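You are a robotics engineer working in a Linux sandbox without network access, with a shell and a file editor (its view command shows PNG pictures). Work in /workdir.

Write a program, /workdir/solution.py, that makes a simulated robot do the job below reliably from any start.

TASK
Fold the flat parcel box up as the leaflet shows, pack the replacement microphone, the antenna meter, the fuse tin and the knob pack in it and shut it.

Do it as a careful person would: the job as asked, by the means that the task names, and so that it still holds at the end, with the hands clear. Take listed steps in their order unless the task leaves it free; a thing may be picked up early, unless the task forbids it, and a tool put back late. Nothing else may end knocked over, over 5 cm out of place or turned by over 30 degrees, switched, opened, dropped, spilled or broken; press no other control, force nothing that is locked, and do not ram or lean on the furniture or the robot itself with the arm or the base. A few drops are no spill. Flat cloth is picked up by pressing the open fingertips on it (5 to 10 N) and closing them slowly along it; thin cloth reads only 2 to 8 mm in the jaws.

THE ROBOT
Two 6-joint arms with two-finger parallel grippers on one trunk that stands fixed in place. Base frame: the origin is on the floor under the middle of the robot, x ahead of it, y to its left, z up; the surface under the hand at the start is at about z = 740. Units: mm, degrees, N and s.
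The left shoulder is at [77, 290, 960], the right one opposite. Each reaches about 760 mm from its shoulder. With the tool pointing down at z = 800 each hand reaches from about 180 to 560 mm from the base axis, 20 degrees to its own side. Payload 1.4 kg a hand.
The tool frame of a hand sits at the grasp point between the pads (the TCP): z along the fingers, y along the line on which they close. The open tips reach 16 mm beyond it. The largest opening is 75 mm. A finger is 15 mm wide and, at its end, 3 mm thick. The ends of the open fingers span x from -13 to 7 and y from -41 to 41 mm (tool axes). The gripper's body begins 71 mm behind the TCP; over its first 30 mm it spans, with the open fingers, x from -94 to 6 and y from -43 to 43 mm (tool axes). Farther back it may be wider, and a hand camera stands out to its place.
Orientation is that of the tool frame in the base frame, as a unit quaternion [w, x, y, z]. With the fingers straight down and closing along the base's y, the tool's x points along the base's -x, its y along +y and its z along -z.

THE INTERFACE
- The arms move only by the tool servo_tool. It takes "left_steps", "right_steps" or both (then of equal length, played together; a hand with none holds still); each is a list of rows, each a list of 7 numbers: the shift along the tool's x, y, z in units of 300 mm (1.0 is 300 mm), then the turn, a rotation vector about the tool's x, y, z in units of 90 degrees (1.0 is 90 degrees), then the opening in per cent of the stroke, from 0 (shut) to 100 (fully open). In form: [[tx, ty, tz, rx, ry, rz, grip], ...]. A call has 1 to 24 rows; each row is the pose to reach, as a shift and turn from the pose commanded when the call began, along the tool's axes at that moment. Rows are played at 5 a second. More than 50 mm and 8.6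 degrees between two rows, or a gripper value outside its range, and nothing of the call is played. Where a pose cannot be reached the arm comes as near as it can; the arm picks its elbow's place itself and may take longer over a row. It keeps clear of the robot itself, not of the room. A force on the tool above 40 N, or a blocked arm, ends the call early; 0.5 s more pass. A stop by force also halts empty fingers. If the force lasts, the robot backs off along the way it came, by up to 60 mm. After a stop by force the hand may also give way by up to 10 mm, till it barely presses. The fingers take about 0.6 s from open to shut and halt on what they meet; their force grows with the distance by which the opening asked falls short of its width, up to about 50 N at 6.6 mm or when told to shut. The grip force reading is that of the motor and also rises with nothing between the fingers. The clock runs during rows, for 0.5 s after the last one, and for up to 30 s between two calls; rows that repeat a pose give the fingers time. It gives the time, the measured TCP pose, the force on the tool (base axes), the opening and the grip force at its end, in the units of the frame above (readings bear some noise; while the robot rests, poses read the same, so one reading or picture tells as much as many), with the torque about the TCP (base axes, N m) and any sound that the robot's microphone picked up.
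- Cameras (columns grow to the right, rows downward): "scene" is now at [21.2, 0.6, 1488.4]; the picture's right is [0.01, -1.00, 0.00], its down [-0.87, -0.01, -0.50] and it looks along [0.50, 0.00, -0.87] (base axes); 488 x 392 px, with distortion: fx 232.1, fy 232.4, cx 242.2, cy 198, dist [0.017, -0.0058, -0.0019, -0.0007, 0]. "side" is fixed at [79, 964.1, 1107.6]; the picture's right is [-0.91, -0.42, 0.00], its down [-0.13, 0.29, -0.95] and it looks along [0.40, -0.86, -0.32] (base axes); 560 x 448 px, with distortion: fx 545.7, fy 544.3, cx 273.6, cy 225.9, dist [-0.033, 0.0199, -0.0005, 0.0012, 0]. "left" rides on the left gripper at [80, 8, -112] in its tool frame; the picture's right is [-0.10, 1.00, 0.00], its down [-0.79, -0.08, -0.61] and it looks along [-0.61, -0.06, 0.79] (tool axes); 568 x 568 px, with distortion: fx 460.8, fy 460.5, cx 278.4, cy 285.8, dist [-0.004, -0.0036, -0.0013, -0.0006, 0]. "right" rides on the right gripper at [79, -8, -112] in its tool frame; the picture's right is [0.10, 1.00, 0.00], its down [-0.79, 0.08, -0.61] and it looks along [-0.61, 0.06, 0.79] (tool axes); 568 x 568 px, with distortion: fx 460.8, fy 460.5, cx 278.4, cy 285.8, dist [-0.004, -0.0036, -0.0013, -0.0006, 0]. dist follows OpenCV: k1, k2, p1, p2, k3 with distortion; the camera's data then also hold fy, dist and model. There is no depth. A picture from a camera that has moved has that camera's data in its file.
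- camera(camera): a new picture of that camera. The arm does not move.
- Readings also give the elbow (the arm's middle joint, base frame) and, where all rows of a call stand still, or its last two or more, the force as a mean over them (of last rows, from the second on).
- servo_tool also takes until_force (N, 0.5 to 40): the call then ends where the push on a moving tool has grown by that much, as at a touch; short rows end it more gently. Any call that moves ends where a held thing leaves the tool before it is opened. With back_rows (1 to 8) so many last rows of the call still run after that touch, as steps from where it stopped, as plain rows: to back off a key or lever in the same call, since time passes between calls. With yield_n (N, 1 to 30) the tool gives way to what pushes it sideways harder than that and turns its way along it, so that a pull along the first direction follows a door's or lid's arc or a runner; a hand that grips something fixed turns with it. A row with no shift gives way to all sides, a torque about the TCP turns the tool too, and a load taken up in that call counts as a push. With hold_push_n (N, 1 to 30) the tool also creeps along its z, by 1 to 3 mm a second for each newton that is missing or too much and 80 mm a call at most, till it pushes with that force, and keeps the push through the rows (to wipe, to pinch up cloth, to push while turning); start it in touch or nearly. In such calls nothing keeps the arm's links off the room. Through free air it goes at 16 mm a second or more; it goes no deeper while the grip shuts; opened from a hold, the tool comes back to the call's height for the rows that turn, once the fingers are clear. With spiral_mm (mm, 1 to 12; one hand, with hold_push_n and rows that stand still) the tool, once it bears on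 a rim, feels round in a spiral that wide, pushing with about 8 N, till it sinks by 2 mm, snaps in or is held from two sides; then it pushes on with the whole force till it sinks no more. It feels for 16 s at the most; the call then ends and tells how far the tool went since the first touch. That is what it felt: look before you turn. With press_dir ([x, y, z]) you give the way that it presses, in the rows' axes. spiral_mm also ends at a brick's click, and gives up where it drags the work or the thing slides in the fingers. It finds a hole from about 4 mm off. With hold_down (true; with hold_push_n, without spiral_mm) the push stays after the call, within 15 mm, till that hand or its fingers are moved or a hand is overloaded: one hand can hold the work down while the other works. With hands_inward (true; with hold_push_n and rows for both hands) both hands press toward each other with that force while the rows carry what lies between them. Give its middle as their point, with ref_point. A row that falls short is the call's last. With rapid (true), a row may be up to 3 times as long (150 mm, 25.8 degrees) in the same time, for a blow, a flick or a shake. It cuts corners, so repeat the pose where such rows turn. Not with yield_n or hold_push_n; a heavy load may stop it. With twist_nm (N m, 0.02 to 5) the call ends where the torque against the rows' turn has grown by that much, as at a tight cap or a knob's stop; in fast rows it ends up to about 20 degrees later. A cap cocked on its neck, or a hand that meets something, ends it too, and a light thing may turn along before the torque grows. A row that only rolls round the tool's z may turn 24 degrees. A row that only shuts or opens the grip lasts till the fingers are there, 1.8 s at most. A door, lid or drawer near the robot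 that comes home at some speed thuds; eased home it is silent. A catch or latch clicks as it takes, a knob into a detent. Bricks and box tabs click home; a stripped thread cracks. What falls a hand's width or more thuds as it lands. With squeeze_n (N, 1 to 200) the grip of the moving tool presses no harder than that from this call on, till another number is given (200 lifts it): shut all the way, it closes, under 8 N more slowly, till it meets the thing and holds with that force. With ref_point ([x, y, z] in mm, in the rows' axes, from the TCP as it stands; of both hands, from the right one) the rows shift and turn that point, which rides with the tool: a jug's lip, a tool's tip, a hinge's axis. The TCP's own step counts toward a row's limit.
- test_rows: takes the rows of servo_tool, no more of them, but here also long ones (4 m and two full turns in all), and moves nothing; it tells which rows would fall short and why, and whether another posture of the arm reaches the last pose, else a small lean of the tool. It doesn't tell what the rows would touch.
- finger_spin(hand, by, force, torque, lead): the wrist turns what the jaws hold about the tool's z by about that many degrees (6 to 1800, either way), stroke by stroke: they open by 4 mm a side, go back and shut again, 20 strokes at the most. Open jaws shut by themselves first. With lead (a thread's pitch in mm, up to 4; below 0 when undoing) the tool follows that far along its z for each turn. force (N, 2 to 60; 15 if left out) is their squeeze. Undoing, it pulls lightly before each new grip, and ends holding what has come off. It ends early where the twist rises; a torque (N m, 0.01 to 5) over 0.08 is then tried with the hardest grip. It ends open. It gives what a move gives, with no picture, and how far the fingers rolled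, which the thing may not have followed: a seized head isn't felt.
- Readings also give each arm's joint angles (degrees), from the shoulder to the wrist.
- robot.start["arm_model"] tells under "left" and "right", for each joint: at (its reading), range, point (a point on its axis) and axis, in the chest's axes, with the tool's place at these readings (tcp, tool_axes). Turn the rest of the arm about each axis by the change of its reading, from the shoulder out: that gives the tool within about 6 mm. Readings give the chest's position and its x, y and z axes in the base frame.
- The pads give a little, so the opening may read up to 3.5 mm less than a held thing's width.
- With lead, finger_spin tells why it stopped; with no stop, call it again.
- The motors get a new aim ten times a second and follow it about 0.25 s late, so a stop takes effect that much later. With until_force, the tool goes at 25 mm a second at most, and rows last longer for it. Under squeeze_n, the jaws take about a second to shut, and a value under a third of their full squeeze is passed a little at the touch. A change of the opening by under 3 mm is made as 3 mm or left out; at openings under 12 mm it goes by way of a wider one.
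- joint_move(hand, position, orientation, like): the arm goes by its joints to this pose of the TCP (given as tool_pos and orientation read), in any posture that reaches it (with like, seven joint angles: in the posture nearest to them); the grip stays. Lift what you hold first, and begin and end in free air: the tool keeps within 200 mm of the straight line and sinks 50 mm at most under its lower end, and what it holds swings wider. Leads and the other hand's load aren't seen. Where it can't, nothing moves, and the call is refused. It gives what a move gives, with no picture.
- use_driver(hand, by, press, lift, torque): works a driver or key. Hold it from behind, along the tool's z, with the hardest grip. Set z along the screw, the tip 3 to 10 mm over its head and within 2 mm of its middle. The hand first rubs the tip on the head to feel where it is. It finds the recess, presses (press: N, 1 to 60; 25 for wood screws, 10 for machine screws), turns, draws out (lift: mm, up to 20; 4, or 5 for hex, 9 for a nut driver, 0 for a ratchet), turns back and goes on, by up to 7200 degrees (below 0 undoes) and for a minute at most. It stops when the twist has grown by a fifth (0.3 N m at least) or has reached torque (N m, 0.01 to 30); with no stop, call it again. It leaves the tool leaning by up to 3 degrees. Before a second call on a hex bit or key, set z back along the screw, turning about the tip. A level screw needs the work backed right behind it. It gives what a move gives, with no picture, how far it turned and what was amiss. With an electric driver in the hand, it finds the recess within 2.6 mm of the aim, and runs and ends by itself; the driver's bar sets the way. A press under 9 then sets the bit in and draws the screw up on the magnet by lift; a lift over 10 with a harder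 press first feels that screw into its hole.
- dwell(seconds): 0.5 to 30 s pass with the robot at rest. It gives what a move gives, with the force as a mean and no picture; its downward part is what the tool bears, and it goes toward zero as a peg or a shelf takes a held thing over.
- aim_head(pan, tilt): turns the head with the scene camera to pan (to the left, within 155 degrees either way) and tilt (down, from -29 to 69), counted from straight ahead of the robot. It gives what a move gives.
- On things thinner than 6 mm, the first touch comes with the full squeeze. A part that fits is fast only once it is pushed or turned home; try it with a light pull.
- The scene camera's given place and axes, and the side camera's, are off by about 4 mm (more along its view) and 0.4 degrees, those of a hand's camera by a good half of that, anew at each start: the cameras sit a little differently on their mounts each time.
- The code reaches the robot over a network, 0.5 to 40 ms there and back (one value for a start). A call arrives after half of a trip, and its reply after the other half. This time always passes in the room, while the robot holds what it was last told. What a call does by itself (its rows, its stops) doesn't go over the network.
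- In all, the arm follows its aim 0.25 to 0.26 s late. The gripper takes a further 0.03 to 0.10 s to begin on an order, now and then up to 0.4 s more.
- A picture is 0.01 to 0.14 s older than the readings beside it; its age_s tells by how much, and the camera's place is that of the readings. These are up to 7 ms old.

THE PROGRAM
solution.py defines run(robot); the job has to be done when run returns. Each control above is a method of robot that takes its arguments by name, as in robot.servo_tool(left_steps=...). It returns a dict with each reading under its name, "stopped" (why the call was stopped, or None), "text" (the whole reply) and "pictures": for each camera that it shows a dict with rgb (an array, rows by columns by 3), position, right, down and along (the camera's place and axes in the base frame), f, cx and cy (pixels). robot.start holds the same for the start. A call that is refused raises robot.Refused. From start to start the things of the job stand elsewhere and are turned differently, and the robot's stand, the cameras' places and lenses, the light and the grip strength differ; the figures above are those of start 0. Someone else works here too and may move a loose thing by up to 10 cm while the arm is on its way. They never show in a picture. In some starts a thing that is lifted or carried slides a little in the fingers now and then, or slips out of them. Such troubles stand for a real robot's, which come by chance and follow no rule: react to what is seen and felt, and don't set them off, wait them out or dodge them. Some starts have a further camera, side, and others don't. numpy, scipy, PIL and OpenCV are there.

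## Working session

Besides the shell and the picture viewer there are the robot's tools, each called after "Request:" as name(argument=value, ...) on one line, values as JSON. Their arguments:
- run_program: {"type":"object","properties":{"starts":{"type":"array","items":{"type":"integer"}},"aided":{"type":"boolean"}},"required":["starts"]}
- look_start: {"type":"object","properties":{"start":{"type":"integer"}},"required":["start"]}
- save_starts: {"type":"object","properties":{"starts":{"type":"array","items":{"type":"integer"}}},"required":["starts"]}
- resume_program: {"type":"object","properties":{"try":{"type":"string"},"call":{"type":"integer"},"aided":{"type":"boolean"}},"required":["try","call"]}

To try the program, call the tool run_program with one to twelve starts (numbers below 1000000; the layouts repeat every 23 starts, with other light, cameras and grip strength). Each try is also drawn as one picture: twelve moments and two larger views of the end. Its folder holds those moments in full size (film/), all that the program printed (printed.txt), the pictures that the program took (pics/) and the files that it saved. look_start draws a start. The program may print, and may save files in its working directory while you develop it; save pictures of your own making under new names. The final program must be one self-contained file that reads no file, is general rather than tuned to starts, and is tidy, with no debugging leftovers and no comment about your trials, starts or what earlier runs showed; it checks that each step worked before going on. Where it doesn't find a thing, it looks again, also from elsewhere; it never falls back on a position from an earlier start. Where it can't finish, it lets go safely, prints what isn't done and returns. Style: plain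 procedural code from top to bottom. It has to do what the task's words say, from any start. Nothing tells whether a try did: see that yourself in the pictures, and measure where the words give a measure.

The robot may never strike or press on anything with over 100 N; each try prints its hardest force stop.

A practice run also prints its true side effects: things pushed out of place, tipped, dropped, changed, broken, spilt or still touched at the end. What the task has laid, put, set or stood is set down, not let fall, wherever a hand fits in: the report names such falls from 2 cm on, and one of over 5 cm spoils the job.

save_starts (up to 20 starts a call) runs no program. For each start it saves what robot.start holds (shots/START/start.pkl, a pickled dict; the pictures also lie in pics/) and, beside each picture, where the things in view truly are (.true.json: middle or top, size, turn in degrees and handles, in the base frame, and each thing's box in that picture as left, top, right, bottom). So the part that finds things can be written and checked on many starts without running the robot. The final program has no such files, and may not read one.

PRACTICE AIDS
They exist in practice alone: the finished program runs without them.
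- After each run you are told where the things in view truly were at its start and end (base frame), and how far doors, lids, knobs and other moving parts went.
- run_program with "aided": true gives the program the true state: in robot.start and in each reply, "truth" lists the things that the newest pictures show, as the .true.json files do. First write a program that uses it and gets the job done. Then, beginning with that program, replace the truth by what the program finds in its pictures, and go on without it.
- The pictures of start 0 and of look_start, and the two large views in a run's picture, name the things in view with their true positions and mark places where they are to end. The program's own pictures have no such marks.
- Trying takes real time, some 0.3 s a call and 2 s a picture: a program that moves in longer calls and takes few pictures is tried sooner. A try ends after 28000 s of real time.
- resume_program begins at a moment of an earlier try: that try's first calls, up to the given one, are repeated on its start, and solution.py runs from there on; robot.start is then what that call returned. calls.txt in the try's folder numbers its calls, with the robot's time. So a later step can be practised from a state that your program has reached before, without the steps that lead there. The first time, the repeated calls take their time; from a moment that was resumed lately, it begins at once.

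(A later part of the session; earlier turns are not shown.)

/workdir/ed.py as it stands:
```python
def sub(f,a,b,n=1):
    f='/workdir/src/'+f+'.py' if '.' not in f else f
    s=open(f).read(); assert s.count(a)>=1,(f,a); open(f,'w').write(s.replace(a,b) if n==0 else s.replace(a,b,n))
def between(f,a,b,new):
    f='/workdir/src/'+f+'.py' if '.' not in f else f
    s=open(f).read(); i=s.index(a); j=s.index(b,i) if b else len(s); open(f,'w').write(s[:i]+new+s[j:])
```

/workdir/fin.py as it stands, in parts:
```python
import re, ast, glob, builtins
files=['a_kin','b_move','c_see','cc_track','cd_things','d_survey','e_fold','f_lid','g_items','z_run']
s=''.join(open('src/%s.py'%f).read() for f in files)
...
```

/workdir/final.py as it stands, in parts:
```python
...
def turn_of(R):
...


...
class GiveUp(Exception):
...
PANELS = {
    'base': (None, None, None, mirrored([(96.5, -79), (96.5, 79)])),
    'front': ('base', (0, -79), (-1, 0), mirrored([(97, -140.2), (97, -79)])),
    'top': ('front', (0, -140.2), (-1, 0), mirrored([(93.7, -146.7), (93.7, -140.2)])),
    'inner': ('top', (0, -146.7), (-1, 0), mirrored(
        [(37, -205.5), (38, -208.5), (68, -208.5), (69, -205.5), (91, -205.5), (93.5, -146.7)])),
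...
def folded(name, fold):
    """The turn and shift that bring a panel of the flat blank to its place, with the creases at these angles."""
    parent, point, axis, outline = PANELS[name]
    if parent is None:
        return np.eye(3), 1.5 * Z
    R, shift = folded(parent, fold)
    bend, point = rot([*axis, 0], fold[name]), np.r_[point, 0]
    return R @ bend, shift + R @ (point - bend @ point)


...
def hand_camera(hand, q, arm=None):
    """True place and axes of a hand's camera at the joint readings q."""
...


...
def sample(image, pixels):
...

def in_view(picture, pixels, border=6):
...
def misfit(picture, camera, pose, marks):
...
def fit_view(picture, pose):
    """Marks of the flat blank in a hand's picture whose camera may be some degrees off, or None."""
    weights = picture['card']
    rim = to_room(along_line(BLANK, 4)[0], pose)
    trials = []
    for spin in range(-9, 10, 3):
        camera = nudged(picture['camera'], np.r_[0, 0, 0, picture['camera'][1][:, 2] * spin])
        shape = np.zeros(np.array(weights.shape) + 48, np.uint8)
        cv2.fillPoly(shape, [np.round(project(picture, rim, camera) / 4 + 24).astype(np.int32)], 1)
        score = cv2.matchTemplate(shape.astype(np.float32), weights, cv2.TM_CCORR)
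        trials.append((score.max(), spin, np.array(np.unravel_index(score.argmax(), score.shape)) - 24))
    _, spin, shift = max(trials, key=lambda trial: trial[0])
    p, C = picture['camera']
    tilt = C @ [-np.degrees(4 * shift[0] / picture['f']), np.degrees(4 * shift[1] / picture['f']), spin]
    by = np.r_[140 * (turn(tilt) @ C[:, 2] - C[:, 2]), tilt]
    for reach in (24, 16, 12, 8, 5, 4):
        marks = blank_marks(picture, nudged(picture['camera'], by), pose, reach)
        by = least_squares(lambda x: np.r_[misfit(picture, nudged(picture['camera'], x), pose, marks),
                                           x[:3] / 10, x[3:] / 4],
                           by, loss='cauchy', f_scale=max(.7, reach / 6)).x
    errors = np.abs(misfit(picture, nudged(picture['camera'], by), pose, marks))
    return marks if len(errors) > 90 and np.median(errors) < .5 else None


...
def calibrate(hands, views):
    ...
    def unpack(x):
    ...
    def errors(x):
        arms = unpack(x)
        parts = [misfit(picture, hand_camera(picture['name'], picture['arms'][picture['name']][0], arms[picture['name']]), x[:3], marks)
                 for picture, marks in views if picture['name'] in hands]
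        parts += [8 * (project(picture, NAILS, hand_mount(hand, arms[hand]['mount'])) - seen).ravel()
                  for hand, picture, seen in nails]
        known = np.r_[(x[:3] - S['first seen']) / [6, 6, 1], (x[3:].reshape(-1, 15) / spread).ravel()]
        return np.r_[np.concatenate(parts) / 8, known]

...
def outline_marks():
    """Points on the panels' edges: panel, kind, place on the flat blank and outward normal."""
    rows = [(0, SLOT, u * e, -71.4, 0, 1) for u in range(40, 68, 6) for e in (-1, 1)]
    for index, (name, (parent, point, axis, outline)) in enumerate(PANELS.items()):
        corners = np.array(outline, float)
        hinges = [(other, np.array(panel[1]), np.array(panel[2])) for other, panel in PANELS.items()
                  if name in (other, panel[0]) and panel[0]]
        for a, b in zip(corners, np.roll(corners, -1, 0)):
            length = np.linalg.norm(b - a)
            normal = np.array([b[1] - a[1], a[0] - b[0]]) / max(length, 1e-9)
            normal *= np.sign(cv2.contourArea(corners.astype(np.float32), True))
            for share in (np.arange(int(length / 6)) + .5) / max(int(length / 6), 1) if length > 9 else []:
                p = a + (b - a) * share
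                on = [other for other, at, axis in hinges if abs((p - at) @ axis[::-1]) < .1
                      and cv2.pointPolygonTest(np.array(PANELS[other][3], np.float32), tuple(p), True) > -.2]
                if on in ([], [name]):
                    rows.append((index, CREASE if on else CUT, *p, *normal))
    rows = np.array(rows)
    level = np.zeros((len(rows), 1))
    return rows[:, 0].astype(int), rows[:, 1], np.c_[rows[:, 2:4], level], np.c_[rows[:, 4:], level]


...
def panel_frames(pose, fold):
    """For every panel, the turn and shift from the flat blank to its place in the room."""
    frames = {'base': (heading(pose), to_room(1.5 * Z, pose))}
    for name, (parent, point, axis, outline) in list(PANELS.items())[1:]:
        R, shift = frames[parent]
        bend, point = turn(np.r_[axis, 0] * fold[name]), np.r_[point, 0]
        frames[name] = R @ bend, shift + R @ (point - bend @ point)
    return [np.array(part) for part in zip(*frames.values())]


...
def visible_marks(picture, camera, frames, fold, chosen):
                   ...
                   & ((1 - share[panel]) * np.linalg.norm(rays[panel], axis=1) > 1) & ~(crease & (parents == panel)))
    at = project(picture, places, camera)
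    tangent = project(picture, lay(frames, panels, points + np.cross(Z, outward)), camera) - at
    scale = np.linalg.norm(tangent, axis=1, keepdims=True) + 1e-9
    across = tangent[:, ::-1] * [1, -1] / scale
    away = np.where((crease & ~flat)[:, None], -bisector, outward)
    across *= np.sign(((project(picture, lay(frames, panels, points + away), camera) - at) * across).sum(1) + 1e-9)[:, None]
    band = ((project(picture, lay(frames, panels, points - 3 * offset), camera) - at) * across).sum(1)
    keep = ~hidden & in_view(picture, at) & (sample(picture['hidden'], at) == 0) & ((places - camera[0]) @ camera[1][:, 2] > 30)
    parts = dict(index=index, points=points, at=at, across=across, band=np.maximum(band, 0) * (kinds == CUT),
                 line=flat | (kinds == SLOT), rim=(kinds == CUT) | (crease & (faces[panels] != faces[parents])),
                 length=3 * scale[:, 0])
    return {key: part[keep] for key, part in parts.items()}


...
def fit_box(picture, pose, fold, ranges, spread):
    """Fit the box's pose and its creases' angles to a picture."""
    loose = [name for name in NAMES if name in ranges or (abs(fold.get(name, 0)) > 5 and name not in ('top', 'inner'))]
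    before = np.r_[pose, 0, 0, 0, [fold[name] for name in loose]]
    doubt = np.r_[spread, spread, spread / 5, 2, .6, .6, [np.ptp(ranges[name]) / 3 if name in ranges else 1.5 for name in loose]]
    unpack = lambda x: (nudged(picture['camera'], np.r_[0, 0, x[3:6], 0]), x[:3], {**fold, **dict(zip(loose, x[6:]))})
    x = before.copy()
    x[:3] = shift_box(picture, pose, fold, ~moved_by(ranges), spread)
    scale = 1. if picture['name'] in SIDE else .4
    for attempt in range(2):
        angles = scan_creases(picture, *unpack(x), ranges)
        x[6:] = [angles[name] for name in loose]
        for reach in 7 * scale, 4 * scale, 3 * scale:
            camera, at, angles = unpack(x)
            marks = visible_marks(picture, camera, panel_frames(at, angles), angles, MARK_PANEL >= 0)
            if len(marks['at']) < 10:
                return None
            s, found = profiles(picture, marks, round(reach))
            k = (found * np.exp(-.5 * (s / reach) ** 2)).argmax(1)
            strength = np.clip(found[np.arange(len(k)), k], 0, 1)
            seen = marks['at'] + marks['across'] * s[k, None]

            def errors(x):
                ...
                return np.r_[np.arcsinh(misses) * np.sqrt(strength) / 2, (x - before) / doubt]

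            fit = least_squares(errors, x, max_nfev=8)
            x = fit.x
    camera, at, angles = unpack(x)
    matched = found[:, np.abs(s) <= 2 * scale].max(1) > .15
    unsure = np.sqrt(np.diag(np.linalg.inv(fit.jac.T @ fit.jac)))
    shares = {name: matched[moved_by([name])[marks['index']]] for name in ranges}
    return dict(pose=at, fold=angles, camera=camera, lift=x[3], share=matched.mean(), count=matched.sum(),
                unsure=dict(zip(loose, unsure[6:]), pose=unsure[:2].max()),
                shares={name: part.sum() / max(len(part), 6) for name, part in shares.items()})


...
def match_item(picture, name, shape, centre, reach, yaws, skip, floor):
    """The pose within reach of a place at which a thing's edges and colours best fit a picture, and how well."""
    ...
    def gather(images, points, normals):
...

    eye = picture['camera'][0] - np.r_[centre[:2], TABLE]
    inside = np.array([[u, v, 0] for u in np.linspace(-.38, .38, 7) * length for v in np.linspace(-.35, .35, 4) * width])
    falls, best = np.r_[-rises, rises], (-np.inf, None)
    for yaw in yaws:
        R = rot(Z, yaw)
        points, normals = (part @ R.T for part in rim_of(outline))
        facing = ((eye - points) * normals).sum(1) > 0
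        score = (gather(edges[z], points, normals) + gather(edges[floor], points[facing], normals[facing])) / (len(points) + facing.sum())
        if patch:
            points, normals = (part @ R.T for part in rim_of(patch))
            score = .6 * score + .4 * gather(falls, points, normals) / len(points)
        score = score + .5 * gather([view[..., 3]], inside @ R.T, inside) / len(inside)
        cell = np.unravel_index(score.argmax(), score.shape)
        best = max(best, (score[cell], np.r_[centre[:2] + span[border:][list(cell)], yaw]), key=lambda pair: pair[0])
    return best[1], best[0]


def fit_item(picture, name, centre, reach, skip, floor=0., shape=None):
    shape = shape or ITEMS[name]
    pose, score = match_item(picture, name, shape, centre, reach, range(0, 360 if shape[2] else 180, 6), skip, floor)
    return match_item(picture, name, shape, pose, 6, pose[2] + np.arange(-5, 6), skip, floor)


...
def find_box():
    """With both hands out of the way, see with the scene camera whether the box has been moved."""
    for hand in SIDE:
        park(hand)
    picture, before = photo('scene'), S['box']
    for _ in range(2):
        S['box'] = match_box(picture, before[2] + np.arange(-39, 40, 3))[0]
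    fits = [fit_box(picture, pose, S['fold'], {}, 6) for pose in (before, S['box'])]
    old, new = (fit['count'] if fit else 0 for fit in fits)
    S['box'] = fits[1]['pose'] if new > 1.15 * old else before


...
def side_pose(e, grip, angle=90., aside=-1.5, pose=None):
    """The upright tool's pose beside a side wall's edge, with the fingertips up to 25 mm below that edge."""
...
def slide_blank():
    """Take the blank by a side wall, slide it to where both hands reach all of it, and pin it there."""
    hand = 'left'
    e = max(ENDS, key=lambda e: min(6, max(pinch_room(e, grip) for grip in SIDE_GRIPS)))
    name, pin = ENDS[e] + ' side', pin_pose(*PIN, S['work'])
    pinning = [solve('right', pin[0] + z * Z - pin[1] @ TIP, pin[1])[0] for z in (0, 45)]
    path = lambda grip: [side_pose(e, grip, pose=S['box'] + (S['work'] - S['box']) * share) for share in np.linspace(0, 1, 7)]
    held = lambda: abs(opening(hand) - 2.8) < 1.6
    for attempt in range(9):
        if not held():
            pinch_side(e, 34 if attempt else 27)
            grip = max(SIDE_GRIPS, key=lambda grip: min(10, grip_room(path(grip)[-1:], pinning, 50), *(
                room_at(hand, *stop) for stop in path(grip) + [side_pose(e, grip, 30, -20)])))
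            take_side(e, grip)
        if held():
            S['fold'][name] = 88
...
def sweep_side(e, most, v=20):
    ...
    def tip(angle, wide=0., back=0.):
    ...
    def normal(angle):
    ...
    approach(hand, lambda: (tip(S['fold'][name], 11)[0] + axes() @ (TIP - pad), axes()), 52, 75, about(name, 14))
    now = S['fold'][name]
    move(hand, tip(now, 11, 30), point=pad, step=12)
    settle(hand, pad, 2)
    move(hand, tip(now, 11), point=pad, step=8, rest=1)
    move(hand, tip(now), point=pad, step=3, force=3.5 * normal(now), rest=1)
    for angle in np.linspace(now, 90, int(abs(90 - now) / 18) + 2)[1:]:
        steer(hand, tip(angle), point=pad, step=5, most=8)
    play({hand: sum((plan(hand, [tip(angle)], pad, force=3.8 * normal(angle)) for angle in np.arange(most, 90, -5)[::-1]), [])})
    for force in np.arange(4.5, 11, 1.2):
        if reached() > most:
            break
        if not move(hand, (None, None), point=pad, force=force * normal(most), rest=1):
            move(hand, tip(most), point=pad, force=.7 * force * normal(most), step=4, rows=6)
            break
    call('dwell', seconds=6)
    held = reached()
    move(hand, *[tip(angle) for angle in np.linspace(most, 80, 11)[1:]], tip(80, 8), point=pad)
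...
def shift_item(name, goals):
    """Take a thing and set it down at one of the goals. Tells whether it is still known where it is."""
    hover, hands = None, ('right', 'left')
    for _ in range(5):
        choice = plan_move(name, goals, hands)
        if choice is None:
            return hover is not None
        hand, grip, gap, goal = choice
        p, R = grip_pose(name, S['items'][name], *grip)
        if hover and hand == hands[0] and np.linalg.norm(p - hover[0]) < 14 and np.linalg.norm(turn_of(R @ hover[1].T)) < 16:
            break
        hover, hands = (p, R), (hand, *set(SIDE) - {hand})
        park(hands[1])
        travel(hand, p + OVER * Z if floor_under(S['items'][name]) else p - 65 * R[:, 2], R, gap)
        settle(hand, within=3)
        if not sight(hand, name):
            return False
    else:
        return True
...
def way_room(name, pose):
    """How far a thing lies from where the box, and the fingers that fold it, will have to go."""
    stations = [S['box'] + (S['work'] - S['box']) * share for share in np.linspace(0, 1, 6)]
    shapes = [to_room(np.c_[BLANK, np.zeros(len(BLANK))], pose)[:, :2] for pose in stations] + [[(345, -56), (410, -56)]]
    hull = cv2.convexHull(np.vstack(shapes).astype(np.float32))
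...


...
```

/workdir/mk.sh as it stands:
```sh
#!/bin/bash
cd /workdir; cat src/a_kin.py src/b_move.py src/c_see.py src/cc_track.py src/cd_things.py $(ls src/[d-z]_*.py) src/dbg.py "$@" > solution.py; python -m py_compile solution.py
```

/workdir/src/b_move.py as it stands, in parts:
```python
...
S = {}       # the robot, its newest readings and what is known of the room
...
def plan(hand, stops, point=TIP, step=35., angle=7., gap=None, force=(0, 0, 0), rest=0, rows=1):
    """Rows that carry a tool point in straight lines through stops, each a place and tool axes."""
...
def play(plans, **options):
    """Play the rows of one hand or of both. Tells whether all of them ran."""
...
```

```bash
cd /workdir; python - <<'P'
from ed import *
sub('c_see','''        parts = [misfit(picture, hand_camera(picture['name'], picture['arms'][picture['name']][0], arms[picture['name']]), x[:3], marks)
                 for picture, marks in views if picture['name'] in hands]
''','''        parts = [misfit(picture, hand_camera(hand, picture['arms'][hand][0], arms[hand]), x[:3], marks)
                 for hand in hands for picture, marks in views if picture['name'] == hand]
''')
sub('c_see','''    parent, point, axis, outline = PANELS[name]
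''','''    parent, point, axis, _ = PANELS[name]
''')
sub('c_see','''    p, C = picture['camera']
    tilt =''','''    C = picture['camera'][1]
    tilt =''')
sub('cc_track','''    keep = ~hidden & in_view(picture, at) & (sample(picture['hidden'], at) == 0) & ((places - camera[0]) @ camera[1][:, 2] > 30)
''','''    ahead = (places - camera[0]) @ camera[1][:, 2] > 30
    keep = ahead & ~hidden & in_view(picture, at) & (sample(picture['hidden'], at) == 0)
''')
sub('cc_track','''    doubt = np.r_[spread, spread, spread / 5, 2, .6, .6, [np.ptp(ranges[name]) / 3 if name in ranges else 1.5 for name in loose]]
''','''    doubt = np.r_[spread, spread, spread / 5, 2, .6, .6,
                  [np.ptp(ranges[name]) / 3 if name in ranges else 1.5 for name in loose]]
''')
sub('cc_track','''    for index, (name, (parent, point, axis, outline)) in enumerate(PANELS.items()):
        corners = np.array(outline, float)
''','''    for index, name in enumerate(PANELS):
        corners = np.array(PANELS[name][3], float)
''')
sub('cc_track','for name, (parent, point, axis, outline) in list(PANELS.items())[1:]:','for name, (parent, point, axis, _) in list(PANELS.items())[1:]:')
sub('cc_track','    for attempt in range(2):\n        angles','    for _ in range(2):\n        angles')
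sub('cc_track','''    return dict(pose=at, fold=angles, camera=camera, lift=x[3], share=matched.mean(), count=matched.sum(),
                unsure=dict(zip(loose, unsure[6:]), pose=unsure[:2].max()),
''','''    return dict(pose=at, fold=angles, share=matched.mean(), count=matched.sum(), unsure=dict(zip(loose, unsure[6:])),
''')
sub('cc_track','''    camera, at, angles = unpack(x)
    matched =''','''    _, at, angles = unpack(x)
    matched =''')
sub('cd_things','''        score = (gather(edges[z], points, normals) + gather(edges[floor], points[facing], normals[facing])) / (len(points) + facing.sum())
''','''        score = gather(edges[z], points, normals) + gather(edges[floor], points[facing], normals[facing])
        score = score / (len(points) + facing.sum())
''')
sub('cd_things','''    pose, score = match_item(picture, name, shape, centre, reach, range(0, 360 if shape[2] else 180, 6), skip, floor)
''','''    pose, _ = match_item(picture, name, shape, centre, reach, range(0, 360 if shape[2] else 180, 6), skip, floor)
''')
sub('e_fold','''    path = lambda grip: [side_pose(e, grip, pose=S['box'] + (S['work'] - S['box']) * share) for share in np.linspace(0, 1, 7)]
''','''    path = lambda grip: [side_pose(e, grip, pose=pose) for pose in np.linspace(S['box'], S['work'], 7)]
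''')
sub('e_fold','''    play({hand: sum((plan(hand, [tip(angle)], pad, force=3.8 * normal(angle)) for angle in np.arange(most, 90, -5)[::-1]), [])})
''','''    arc = np.arange(most, 90, -5)[::-1]
    play({hand: [row for angle in arc for row in plan(hand, [tip(angle)], pad, force=3.8 * normal(angle))]})
''')
sub('g_items','''        if hover and hand == hands[0] and np.linalg.norm(p - hover[0]) < 14 and np.linalg.norm(turn_of(R @ hover[1].T)) < 16:
''','''        if (hover and hand == hands[0] and np.linalg.norm(p - hover[0]) < 14
                and np.linalg.norm(turn_of(R @ hover[1].T)) < 16):
''')
sub('g_items','''    stations = [S['box'] + (S['work'] - S['box']) * share for share in np.linspace(0, 1, 6)]
''','''    stations = np.linspace(S['box'], S['work'], 6)
''')
P
python fin.py; grep -n "fit\['camera'\]\|\['lift'\]" *.py | head -5; ./mk.sh; cat dall.sh; (time ./dall.sh) 2>&1 | tail -30
```

```text
unused top []
lines 2371 long []
["print('The %s hand could not be taken away: %s.' % (hand, reason))", "print('Stopped: %s. Not done: %s.' % (reason, ', '.join(title for _, title in ST"]
t15.py:15:    print(i,'%.1fs'%(time.time()-t),'d',o['pose']-S['box'],'lift %.1f'%o['lift'],'share %.2f n %d'%(o['share'],o['count']),'u %.1f'%o['unsure']['pose'],{k:'%.0f/%.0f u%.1f s%.2f'%(o['fold'][k],true[k],o['unsure'][k],o['shares'][k]) for k in r})
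t51.py:10:    print(a,'box err',S['box'][:2]-l['truth']['box']['centre'][:2],'fit moved',fit['pose']-S['box'],{k:(round(fit['fold'][k]),round(T[k]),round(l['fold'][k])) for k in l['ranges']},'like fit %.0f true %.0f'%(likeness(p,fit['camera'],fit['pose'],fit['fold'],ch,1),likeness(p,p['camera'],S['box'],T,ch,1)))
t51.py:11:    ims+= [overlay(p,p['camera'],S['box'],T), overlay(p,fit['camera'],fit['pose'],fit['fold'])]; lab+=[a+' true','fit']
#!/bin/bash
cd /workdir; (python dry.py 0 1 2 3 4 5 6 7 8 9 10 11 > v/d1.txt 2>&1 & python dry.py 12 13 14 15 16 17 18 19 20 21 22 > v/d2.txt 2>&1; wait); cat v/d1.txt v/d2.txt
0 t=1278 calls=476 cpu=14   a:r f:r k:r(-14,24,6) || 
1 t=1234 calls=458 cpu=11   a:r k:r(0,8,-6) || lift_front items=-2
2 t=1244 calls=456 cpu=9   f:r || slide_blank -eased=0
3 t=1290 calls=479 cpu=12   f:r a:r m:r(0,8,6) || 
4 t=1193 calls=441 cpu=9   a:r || lift_front items=-2
5 t=1208 calls=440 cpu=7   || slide_blank -eased=0
6 t=1232 calls=457 cpu=9   m:r k:r || pinch_up stand=14
7 t=1212 calls=445 cpu=8   k:r || 
8 t=1254 calls=468 cpu=8   f:r m:r || 
9 t=1211 calls=444 cpu=8   m:r || sweep_side.t leaf=23 | sweep_side leaf=0 | pinch_up.t leaf=20 | pinch_up leaf=-8 | hold_down stand=10 | crease_top.t stand=5
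10 t=1179 calls=428 cpu=7   || pinch_up leaf=18
11 t=1263 calls=473 cpu=10   f:r k:r m:r(14,8,-6) || pinch_up stand=2 | hold_down stand=10 | crease_top.t stand=5
12 t=1169 calls=426 cpu=8   || pinch_up stand=14
13 t=1244 calls=461 cpu=10   f:r m:r || slide_blank stand=8
   free_up ['antenna meter']
14 t=1390 calls=534 cpu=15   m:r k:r f:l f:r a:r(14,40,-12) Pa:r || slide_blank -eased=0 | lift_front items=0
15 t=1239 calls=459 cpu=9   m:r f:r(207,45,-6) || clear_table leaf=17
16 t=1202 calls=442 cpu=9   k:r || lift_front items=0
17 t=1261 calls=473 cpu=9   a:r f:r k:r || lift_front items=-2 | pack.t stand=11
18 t=1287 calls=479 cpu=10   k:r m:r f:l(0,40,-6) || lift_front items=0
19 t=1166 calls=425 cpu=7   || pinch_up stand=2 | hold_down stand=10 | crease_top.t stand=5
20 t=1310 calls=488 cpu=11   m:r f:r k:r(207,-20,0) || slide_blank -eased=0 | lift_front items=0
21 t=1279 calls=478 cpu=9   m:r f:r a:r || slide_blank stand=11
22 t=1308 calls=491 cpu=13   m:r f:r(-14,40,0) k:l(27,45,-6) k:r || lift_front items=0

real	1m58.399s
user	3m53.790s
sys	0m0.219s
```

```bash
cd /workdir; cp -r src old/src_1700; cp final.py solution.py; cp final.py old/final_1700.py; python -m py_compile solution.py
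```

```text
(no output)
```

Request:
run_program(starts=[230,231,232,233,234,235,236,237,238,239,240,241], aided=false)

```text
start 230: the program ran to its end; ended at 1450 s after 957 calls; force stops 0; side effects: none; picture: runs/068_start230/film.png
truly, at the start (base frame, mm): flat parcel box middle [438.0, 182.0, 741.0], turned 30.0 degrees; replacement microphone middle [305.0, -108.0, 752.0], turned 149.0 degrees; flat parcel box inside top [437.0, 184.0, 743.0], turned 30.0 degrees; antenna meter middle [409.0, -63.0, 751.0], turned -72.0 degrees; fuse tin middle [589.0, -47.0, 749.0], turned -28.0 degrees; knob pack middle [613.0, -221.0, 750.0], turned -177.0 degrees; flat parcel box left side middle [328.0, 119.0, 741.0], turned to 0.0 degrees (shut 90.0, open 0.0); flat parcel box left back ear middle [276.0, 210.0, 741.0], turned to 0.0 degrees (shut 90.0, open 0.0); flat parcel box left front ear middle [381.0, 28.0, 741.0], turned to -0.0 degrees (shut 90.0, open 0.0); flat parcel box back wall middle [383.0, 277.0, 741.0], turned to -0.0 degrees (shut 90.0, open 0.0); flat parcel box front wall middle [493.0, 87.0, 741.0], turned to -0.0 degrees (shut 90.0, open 0.0); flat parcel box left lid wing middle [229.0, 313.0, 741.0], turned to 0.0 degrees (shut 90.0, open 0.0); flat parcel box wall top middle [510.0, 58.0, 741.0], turned to -0.0 degrees (shut 90.0, open 0.0); flat parcel box inner wall middle [527.0, 29.0, 741.0], turned to -0.0 degrees (shut 90.0, open 0.0); flat parcel box lid middle [331.0, 368.0, 741.0], turned to -0.0 degrees (shut 90.0, open 0.0); flat parcel box right side middle [548.0, 246.0, 741.0], turned to -0.0 degrees (shut 90.0, open 0.0)
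truly, at the end (base frame, mm): flat parcel box middle [401.0, 76.0, 741.0], turned 4.0 degrees; replacement microphone middle [355.0, 54.0, 755.0], turned 94.0 degrees; flat parcel box inside top [401.0, 78.0, 743.0], turned 4.0 degrees; antenna meter middle [436.0, 109.0, 754.0], turned -86.0 degrees; fuse tin middle [350.0, 110.0, 752.0], turned -86.0 degrees; knob pack middle [450.0, 56.0, 753.0], turned -86.0 degrees; flat parcel box left back ear middle [328.0, 147.0, 772.0], turned to 89.6 degrees (shut 90.0, open 0.0); flat parcel box back wall middle [396.0, 155.0, 772.0], turned to 89.3 degrees (shut 90.0, open 0.0); flat parcel box right back ear middle [463.0, 156.0, 772.0], turned to 89.6 degrees (shut 90.0, open 0.0); flat parcel box left lid wing middle [308.0, 71.0, 780.0], turned to 88.3 degrees (shut 90.0, open 0.0); flat parcel box left side middle [304.0, 69.0, 772.0], turned to 89.2 degrees (shut 90.0, open 0.0); flat parcel box lid middle [401.0, 82.0, 803.0], turned to 90.3 degrees (shut 90.0, open 0.0)
truly, parts that move: flat parcel box left side turns from 90 (shut) to 0 (open) degrees: 0 at the start, 0 to 144.1 on the way, 89.2 at the end; flat parcel box left back ear turns from 90 (shut) to 0 (open) degrees: 0 at the start, -17.7 to 151.1 on the way, 89.6 at the end; flat parcel box left front ear turns from 90 (shut) to 0 (open) degrees: -0 at the start, -17.5 to 152.5 on the way, 89.6 at the end; flat parcel box back wall turns from 90 (shut) to 0 (open) degrees: -0 at the start, -1.1 to 90.4 on the way, 89.3 at the end; flat parcel box front wall turns from 90 (shut) to 0 (open) degrees: -0 at the start, -1.6 to 90.7 on the way, 89.6 at the end; flat parcel box left lid wing turns from 90 (shut) to 0 (open) degrees: 0 at the start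, 0 to 153.1 on the way, 88.3 at the end; flat parcel box wall top turns from 90 (shut) to 0 (open) degrees: -0 at the start, -0.2 to 98.2 on the way, 83.3 at the end; flat parcel box inner wall turns from 90 (shut) to 0 (open) degrees: -0 at the start, -0.2 to 108.1 on the way, 96 at the end

start 231: the program ran to its end; ended at 1418 s after 928 calls; force stops 0; side effects: none; picture: runs/068_start231/film.png
truly, at the start (base frame, mm): flat parcel box middle [451.0, 212.0, 741.0], turned 4.0 degrees; replacement microphone middle [436.0, -262.0, 752.0], turned 78.0 degrees; flat parcel box inside top [451.0, 214.0, 743.0], turned 4.0 degrees; antenna meter middle [297.0, -62.0, 751.0], turned -165.0 degrees; fuse tin middle [442.0, -186.0, 749.0], turned -76.0 degrees; knob pack middle [541.0, -87.0, 750.0], turned 36.0 degrees; flat parcel box left front ear middle [332.0, 99.0, 741.0], turned to -0.0 degrees (shut 90.0, open 0.0); flat parcel box left side middle [324.0, 204.0, 741.0], turned to 0.0 degrees (shut 90.0, open 0.0); flat parcel box inner wall middle [463.0, 36.0, 741.0], turned to -0.0 degrees (shut 90.0, open 0.0); flat parcel box front wall middle [459.0, 103.0, 741.0], turned to -0.0 degrees (shut 90.0, open 0.0); flat parcel box wall top middle [461.0, 69.0, 741.0], turned to -0.0 degrees (shut 90.0, open 0.0); flat parcel box left back ear middle [317.0, 309.0, 741.0], turned to 0.0 degrees (shut 90.0, open 0.0); flat parcel box back wall middle [444.0, 322.0, 741.0], turned to -0.0 degrees (shut 90.0, open 0.0); flat parcel box right front ear middle [585.0, 116.0, 741.0], turned to -0.0 degrees (shut 90.0, open 0.0); flat parcel box right side middle [578.0, 221.0, 741.0], turned to -0.0 degrees (shut 90.0, open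 0.0); flat parcel box left lid wing middle [321.0, 422.0, 741.0], turned to 0.0 degrees (shut 90.0, open 0.0)
truly, at the end (base frame, mm): flat parcel box middle [389.0, 68.0, 741.0], turned 5.0 degrees; replacement microphone middle [353.0, 44.0, 755.0], turned 96.0 degrees; flat parcel box inside top [389.0, 70.0, 743.0], turned 5.0 degrees; antenna meter middle [419.0, 104.0, 754.0], turned 95.0 degrees; fuse tin middle [337.0, 97.0, 752.0], turned -84.0 degrees; knob pack middle [444.0, 51.0, 753.0], turned 95.0 degrees; flat parcel box left back ear middle [315.0, 138.0, 772.0], turned to 89.5 degrees (shut 90.0, open 0.0); flat parcel box back wall middle [382.0, 148.0, 772.0], turned to 87.9 degrees (shut 90.0, open 0.0); flat parcel box right back ear middle [449.0, 150.0, 772.0], turned to 89.6 degrees (shut 90.0, open 0.0); flat parcel box left lid wing middle [296.0, 63.0, 779.0], turned to 88.3 degrees (shut 90.0, open 0.0); flat parcel box lid middle [388.0, 75.0, 802.0], turned to 92.4 degrees (shut 90.0, open 0.0); flat parcel box left side middle [292.0, 59.0, 772.0], turned to 89.3 degrees (shut 90.0, open 0.0)
truly, parts that move: flat parcel box left front ear turns from 90 (shut) to 0 (open) degrees: -0 at the start, -17.5 to 151.8 on the way, 89.6 at the end; flat parcel box left side turns from 90 (shut) to 0 (open) degrees: 0 at the start, 0 to 144.1 on the way, 89.3 at the end; flat parcel box inner wall turns from 90 (shut) to 0 (open) degrees: -0 at the start, -0.7 to 109.4 on the way, 92 at the end; flat parcel box front wall turns from 90 (shut) to 0 (open) degrees: -0 at the start, -1 to 90.7 on the way, 89.5 at the end; flat parcel box wall top turns from 90 (shut) to 0 (open) degrees: -0 at the start, -0.6 to 106.9 on the way, 87.3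 at the end; flat parcel box left back ear turns from 90 (shut) to 0 (open) degrees: 0 at the start, -17.7 to 151.7 on the way, 89.5 at the end; flat parcel box back wall turns from 90 (shut) to 0 (open) degrees: -0 at the start, -1.8 to 90.4 on the way, 87.9 at the end; flat parcel box right front ear turns from 90 (shut) to 0 (open) degrees: -0 at the start, -15.9 to 151.2 on the way, 89.6 at the end

start 232: the program ran to its end; ended at 1413 s after 938 calls; force stops 0; side effects: none; picture: runs/068_start232/film.png
truly, at the start (base frame, mm): flat parcel box middle [496.0, 167.0, 741.0], turned 7.0 degrees; replacement microphone middle [370.0, -126.0, 752.0], turned 67.0 degrees; flat parcel box inside top [496.0, 169.0, 743.0], turned 7.0 degrees; antenna meter middle [444.0, -260.0, 751.0], turned -22.0 degrees; fuse tin middle [599.0, -144.0, 749.0], turned 44.0 degrees; knob pack middle [346.0, -238.0, 750.0], turned 154.0 degrees; flat parcel box left front ear middle [382.0, 48.0, 741.0], turned to -0.0 degrees (shut 90.0, open 0.0); flat parcel box left side middle [370.0, 152.0, 741.0], turned to 0.0 degrees (shut 90.0, open 0.0); flat parcel box left back ear middle [357.0, 257.0, 741.0], turned to 0.0 degrees (shut 90.0, open 0.0); flat parcel box front wall middle [509.0, 58.0, 741.0], turned to -0.0 degrees (shut 90.0, open 0.0); flat parcel box wall top middle [513.0, 25.0, 741.0], turned to -0.0 degrees (shut 90.0, open 0.0); flat parcel box inner wall middle [517.0, -8.0, 741.0], turned to -0.0 degrees (shut 90.0, open 0.0); flat parcel box back wall middle [483.0, 276.0, 741.0], turned to -0.0 degrees (shut 90.0, open 0.0); flat parcel box left lid wing middle [356.0, 370.0, 741.0], turned to 0.0 degrees (shut 90.0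, open 0.0)
truly, at the end (base frame, mm): flat parcel box middle [389.0, 60.0, 741.0], turned 4.0 degrees; replacement microphone middle [351.0, 36.0, 755.0], turned 93.0 degrees; flat parcel box inside top [389.0, 61.0, 743.0], turned 4.0 degrees; antenna meter middle [424.0, 94.0, 754.0], turned -85.0 degrees; fuse tin middle [339.0, 90.0, 752.0], turned 94.0 degrees; knob pack middle [434.0, 38.0, 753.0], turned 96.0 degrees; flat parcel box left back ear middle [317.0, 130.0, 772.0], turned to 89.6 degrees (shut 90.0, open 0.0); flat parcel box back wall middle [384.0, 139.0, 772.0], turned to 89.4 degrees (shut 90.0, open 0.0); flat parcel box right back ear middle [451.0, 140.0, 772.0], turned to 89.6 degrees (shut 90.0, open 0.0); flat parcel box left lid wing middle [297.0, 55.0, 778.0], turned to 88.3 degrees (shut 90.0, open 0.0); flat parcel box lid middle [389.0, 65.0, 801.0], turned to 91.7 degrees (shut 90.0, open 0.0); flat parcel box left side middle [293.0, 52.0, 772.0], turned to 89.4 degrees (shut 90.0, open 0.0)
truly, parts that move: flat parcel box left front ear turns from 90 (shut) to 0 (open) degrees: -0 at the start, -17.9 to 151.4 on the way, 89.6 at the end; flat parcel box left side turns from 90 (shut) to 0 (open) degrees: 0 at the start, 0 to 144.3 on the way, 89.4 at the end; flat parcel box left back ear turns from 90 (shut) to 0 (open) degrees: 0 at the start, -18.1 to 152 on the way, 89.6 at the end; flat parcel box front wall turns from 90 (shut) to 0 (open) degrees: -0 at the start, -2.1 to 90.7 on the way, 89.6 at the end; flat parcel box wall top turns from 90 (shut) to 0 (open) degrees: -0 at the start, -0.3 to 107.2 on the way, 84.8 at the end; flat parcel box inner wall turns from 90 (shut) to 0 (open) degrees: -0 at the start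, -0.1 to 109.2 on the way, 94.5 at the end; flat parcel box back wall turns from 90 (shut) to 0 (open) degrees: -0 at the start, -1.9 to 90.3 on the way, 89.4 at the end; flat parcel box left lid wing turns from 90 (shut) to 0 (open) degrees: 0 at the start, -0.8 to 153 on the way, 88.3 at the end

start 233: the program ran to its end; ended at 1478 s after 988 calls; force stops 0; side effects: none; picture: runs/068_start233/film.png
truly, at the start (base frame, mm): flat parcel box middle [463.0, 265.0, 741.0], turned 30.0 degrees; replacement microphone middle [578.0, -190.0, 752.0], turned -159.0 degrees; flat parcel box inside top [462.0, 266.0, 743.0], turned 30.0 degrees; antenna meter middle [294.0, 49.0, 751.0], turned -95.0 degrees; fuse tin middle [435.0, -74.0, 749.0], turned -24.0 degrees; knob pack middle [554.0, -66.0, 750.0], turned -92.0 degrees; flat parcel box left side middle [353.0, 202.0, 741.0], turned to 0.0 degrees (shut 90.0, open 0.0); flat parcel box left back ear middle [301.0, 293.0, 741.0], turned to 0.0 degrees (shut 90.0, open 0.0); flat parcel box left front ear middle [405.0, 110.0, 741.0], turned to -0.0 degrees (shut 90.0, open 0.0); flat parcel box back wall middle [409.0, 360.0, 741.0], turned to -0.0 degrees (shut 90.0, open 0.0); flat parcel box left lid wing middle [255.0, 397.0, 741.0], turned to 0.0 degrees (shut 90.0, open 0.0); flat parcel box front wall middle [518.0, 169.0, 741.0], turned to -0.0 degrees (shut 90.0, open 0.0); flat parcel box wall top middle [534.0, 140.0, 741.0], turned to -0.0 degrees (shut 90.0, open 0.0); flat parcel box inner wall middle [551.0, 111.0, 741.0], turned to -0.0 degrees (shut 90.0, open 0.0); flat parcel box lid middle [357.0, 451.0, 741.0], turned to -0.0 degrees (shut 90.0, open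 0.0); flat parcel box right side middle [574.0, 328.0, 741.0], turned to -0.0 degrees (shut 90.0, open 0.0)
truly, at the end (base frame, mm): flat parcel box middle [390.0, 68.0, 741.0], turned 5.0 degrees; replacement microphone middle [352.0, 44.0, 755.0], turned 95.0 degrees; flat parcel box inside top [390.0, 70.0, 743.0], turned 5.0 degrees; antenna meter middle [422.0, 103.0, 754.0], turned -85.0 degrees; fuse tin middle [336.0, 98.0, 752.0], turned -85.0 degrees; knob pack middle [434.0, 52.0, 753.0], turned -85.0 degrees; flat parcel box left back ear middle [316.0, 138.0, 772.0], turned to 89.7 degrees (shut 90.0, open 0.0); flat parcel box back wall middle [383.0, 148.0, 772.0], turned to 88.0 degrees (shut 90.0, open 0.0); flat parcel box right back ear middle [450.0, 150.0, 772.0], turned to 89.7 degrees (shut 90.0, open 0.0); flat parcel box left lid wing middle [297.0, 64.0, 778.0], turned to 88.3 degrees (shut 90.0, open 0.0); flat parcel box lid middle [389.0, 75.0, 801.0], turned to 93.2 degrees (shut 90.0, open 0.0); flat parcel box left side middle [293.0, 60.0, 772.0], turned to 89.5 degrees (shut 90.0, open 0.0)
truly, parts that move: flat parcel box left side turns from 90 (shut) to 0 (open) degrees: 0 at the start, 0 to 143.5 on the way, 89.5 at the end; flat parcel box left back ear turns from 90 (shut) to 0 (open) degrees: 0 at the start, -16 to 151.4 on the way, 89.7 at the end; flat parcel box left front ear turns from 90 (shut) to 0 (open) degrees: -0 at the start, -15.6 to 151 on the way, 89.6 at the end; flat parcel box back wall turns from 90 (shut) to 0 (open) degrees: -0 at the start, -1.6 to 89.8 on the way, 88 at the end; flat parcel box left lid wing turns from 90 (shut) to 0 (open) degrees: 0 at the start, 0 to 151.9 on the way, 88.3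 at the end; flat parcel box front wall turns from 90 (shut) to 0 (open) degrees: -0 at the start, -0.5 to 90.6 on the way, 89.6 at the end; flat parcel box wall top turns from 90 (shut) to 0 (open) degrees: -0 at the start, -0.2 to 101.1 on the way, 83.7 at the end; flat parcel box inner wall turns from 90 (shut) to 0 (open) degrees: -0 at the start, -0.1 to 110 on the way, 95.5 at the end

start 234: the program ran to its end; ended at 1349 s after 860 calls; force stops 0; side effects: none; picture: runs/068_start234/film.png
truly, at the start (base frame, mm): flat parcel box middle [407.0, 180.0, 741.0], turned -13.0 degrees; replacement microphone middle [300.0, -181.0, 752.0], turned -126.0 degrees; flat parcel box inside top [407.0, 182.0, 743.0], turned -13.0 degrees; antenna meter middle [312.0, -282.0, 751.0], turned 77.0 degrees; fuse tin middle [409.0, -209.0, 749.0], turned 101.0 degrees; knob pack middle [512.0, -138.0, 750.0], turned 149.0 degrees; flat parcel box front wall middle [382.0, 73.0, 741.0], turned to -0.0 degrees (shut 90.0, open 0.0); flat parcel box wall top middle [374.0, 40.0, 741.0], turned to -0.0 degrees (shut 90.0, open 0.0); flat parcel box left front ear middle [259.0, 106.0, 741.0], turned to -0.0 degrees (shut 90.0, open 0.0); flat parcel box inner wall middle [367.0, 7.0, 741.0], turned to -0.0 degrees (shut 90.0, open 0.0); flat parcel box left side middle [283.0, 208.0, 741.0], turned to 0.0 degrees (shut 90.0, open 0.0); flat parcel box right front ear middle [507.0, 49.0, 741.0], turned to -0.0 degrees (shut 90.0, open 0.0); flat parcel box right side middle [530.0, 151.0, 741.0], turned to -0.0 degrees (shut 90.0, open 0.0); flat parcel box left back ear middle [306.0, 311.0, 741.0], turned to 0.0 degrees (shut 90.0, open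 0.0); flat parcel box back wall middle [431.0, 287.0, 741.0], turned to -0.0 degrees (shut 90.0, open 0.0); flat parcel box right back ear middle [554.0, 254.0, 741.0], turned to 0.0 degrees (shut 90.0, open 0.0)
truly, at the end (base frame, mm): flat parcel box middle [397.0, 69.0, 741.0], turned 6.0 degrees; replacement microphone middle [357.0, 40.0, 755.0], turned -82.0 degrees; flat parcel box inside top [397.0, 70.0, 743.0], turned 6.0 degrees; antenna meter middle [429.0, 103.0, 754.0], turned 95.0 degrees; fuse tin middle [343.0, 97.0, 752.0], turned 96.0 degrees; knob pack middle [444.0, 50.0, 753.0], turned 95.0 degrees; flat parcel box left back ear middle [322.0, 137.0, 772.0], turned to 89.5 degrees (shut 90.0, open 0.0); flat parcel box back wall middle [389.0, 148.0, 772.0], turned to 87.9 degrees (shut 90.0, open 0.0); flat parcel box right back ear middle [456.0, 151.0, 772.0], turned to 89.5 degrees (shut 90.0, open 0.0); flat parcel box left lid wing middle [305.0, 63.0, 780.0], turned to 89.4 degrees (shut 90.0, open 0.0); flat parcel box lid middle [396.0, 76.0, 803.0], turned to 91.7 degrees (shut 90.0, open 0.0); flat parcel box left side middle [300.0, 59.0, 772.0], turned to 89.2 degrees (shut 90.0, open 0.0)
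truly, parts that move: flat parcel box front wall turns from 90 (shut) to 0 (open) degrees: -0 at the start, -1.1 to 90.6 on the way, 89.6 at the end; flat parcel box wall top turns from 90 (shut) to 0 (open) degrees: -0 at the start, -1 to 98.1 on the way, 82.4 at the end; flat parcel box left front ear turns from 90 (shut) to 0 (open) degrees: -0 at the start, -16.8 to 151.4 on the way, 89.6 at the end; flat parcel box inner wall turns from 90 (shut) to 0 (open) degrees: -0 at the start, -0.5 to 110.7 on the way, 96.9 at the end; flat parcel box left side turns from 90 (shut) to 0 (open) degrees: 0 at the start, 0 to 143.8 on the way, 89.2 at the end; flat parcel box right front ear turns from 90 (shut) to 0 (open) degrees: -0 at the start, -23.3 to 151 on the way, 89.6 at the end; flat parcel box right side turns from 90 (shut) to 0 (open) degrees: -0 at the start, -0 to 146.5 on the way, 88.9 at the end; flat parcel box left back ear turns from 90 (shut) to 0 (open) degrees: 0 at the start, -17 to 151.2 on the way, 89.5 at the end

start 235: the program ran to its end; ended at 1394 s after 885 calls; force stops 1, the hardest at 40 N; side effects: none; picture: runs/068_start235/film.png
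truly, at the start (base frame, mm): flat parcel box middle [450.0, 123.0, 741.0], turned 3.0 degrees; replacement microphone middle [465.0, -310.0, 752.0], turned 28.0 degrees; flat parcel box inside top [450.0, 125.0, 743.0], turned 3.0 degrees; antenna meter middle [358.0, -221.0, 751.0], turned 165.0 degrees; fuse tin middle [505.0, -173.0, 749.0], turned -74.0 degrees; knob pack middle [313.0, -108.0, 750.0], turned 176.0 degrees; flat parcel box left front ear middle [328.0, 12.0, 741.0], turned to -0.0 degrees (shut 90.0, open 0.0); flat parcel box left side middle [323.0, 117.0, 741.0], turned to 0.0 degrees (shut 90.0, open 0.0); flat parcel box inner wall middle [459.0, -54.0, 741.0], turned to -0.0 degrees (shut 90.0, open 0.0); flat parcel box left back ear middle [319.0, 222.0, 741.0], turned to 0.0 degrees (shut 90.0, open 0.0); flat parcel box front wall middle [456.0, 14.0, 741.0], turned to -0.0 degrees (shut 90.0, open 0.0); flat parcel box wall top middle [457.0, -20.0, 741.0], turned to -0.0 degrees (shut 90.0, open 0.0); flat parcel box back wall middle [445.0, 233.0, 741.0], turned to -0.0 degrees (shut 90.0, open 0.0); flat parcel box left lid wing middle [325.0, 336.0, 741.0], turned to 0.0 degrees (shut 90.0, open 0.0); flat parcel box right front ear middle [582.0, 24.0, 741.0], turned to -0.0 degrees (shut 90.0, open 0.0); flat parcel box right side middle [577.0, 129.0, 741.0], turned to -0.0 degrees (shut 90.0, open 0.0)
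truly, at the end (base frame, mm): flat parcel box middle [391.0, 69.0, 741.0], turned 5.0 degrees; replacement microphone middle [350.0, 45.0, 755.0], turned 93.0 degrees; flat parcel box inside top [391.0, 71.0, 743.0], turned 5.0 degrees; antenna meter middle [427.0, 104.0, 754.0], turned 96.0 degrees; fuse tin middle [340.0, 99.0, 752.0], turned -86.0 degrees; knob pack middle [436.0, 51.0, 753.0], turned 95.0 degrees; flat parcel box left back ear middle [317.0, 139.0, 772.0], turned to 89.6 degrees (shut 90.0, open 0.0); flat parcel box back wall middle [384.0, 149.0, 772.0], turned to 87.9 degrees (shut 90.0, open 0.0); flat parcel box right back ear middle [452.0, 150.0, 772.0], turned to 89.6 degrees (shut 90.0, open 0.0); flat parcel box left lid wing middle [298.0, 65.0, 779.0], turned to 88.3 degrees (shut 90.0, open 0.0); flat parcel box lid middle [390.0, 76.0, 803.0], turned to 92.0 degrees (shut 90.0, open 0.0); flat parcel box left side middle [294.0, 61.0, 772.0], turned to 89.3 degrees (shut 90.0, open 0.0)
truly, parts that move: flat parcel box left front ear turns from 90 (shut) to 0 (open) degrees: -0 at the start, -16.8 to 151 on the way, 89.6 at the end; flat parcel box left side turns from 90 (shut) to 0 (open) degrees: 0 at the start, 0 to 143.9 on the way, 89.3 at the end; flat parcel box inner wall turns from 90 (shut) to 0 (open) degrees: -0 at the start, -0.1 to 109.1 on the way, 95.6 at the end; flat parcel box left back ear turns from 90 (shut) to 0 (open) degrees: 0 at the start, -17.1 to 151.9 on the way, 89.6 at the end; flat parcel box front wall turns from 90 (shut) to 0 (open) degrees: -0 at the start, -1.5 to 90.5 on the way, 89.6 at the end; flat parcel box wall top turns from 90 (shut) to 0 (open) degrees: -0 at the start, -0.2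 to 103.6 on the way, 83.7 at the end; flat parcel box back wall turns from 90 (shut) to 0 (open) degrees: -0 at the start, -2 to 90.4 on the way, 87.9 at the end; flat parcel box left lid wing turns from 90 (shut) to 0 (open) degrees: 0 at the start, -0.7 to 152.4 on the way, 88.3 at the end

start 236: the program ran to its end; ended at 1463 s after 956 calls; force stops 0; side effects: none; picture: runs/068_start236/film.png
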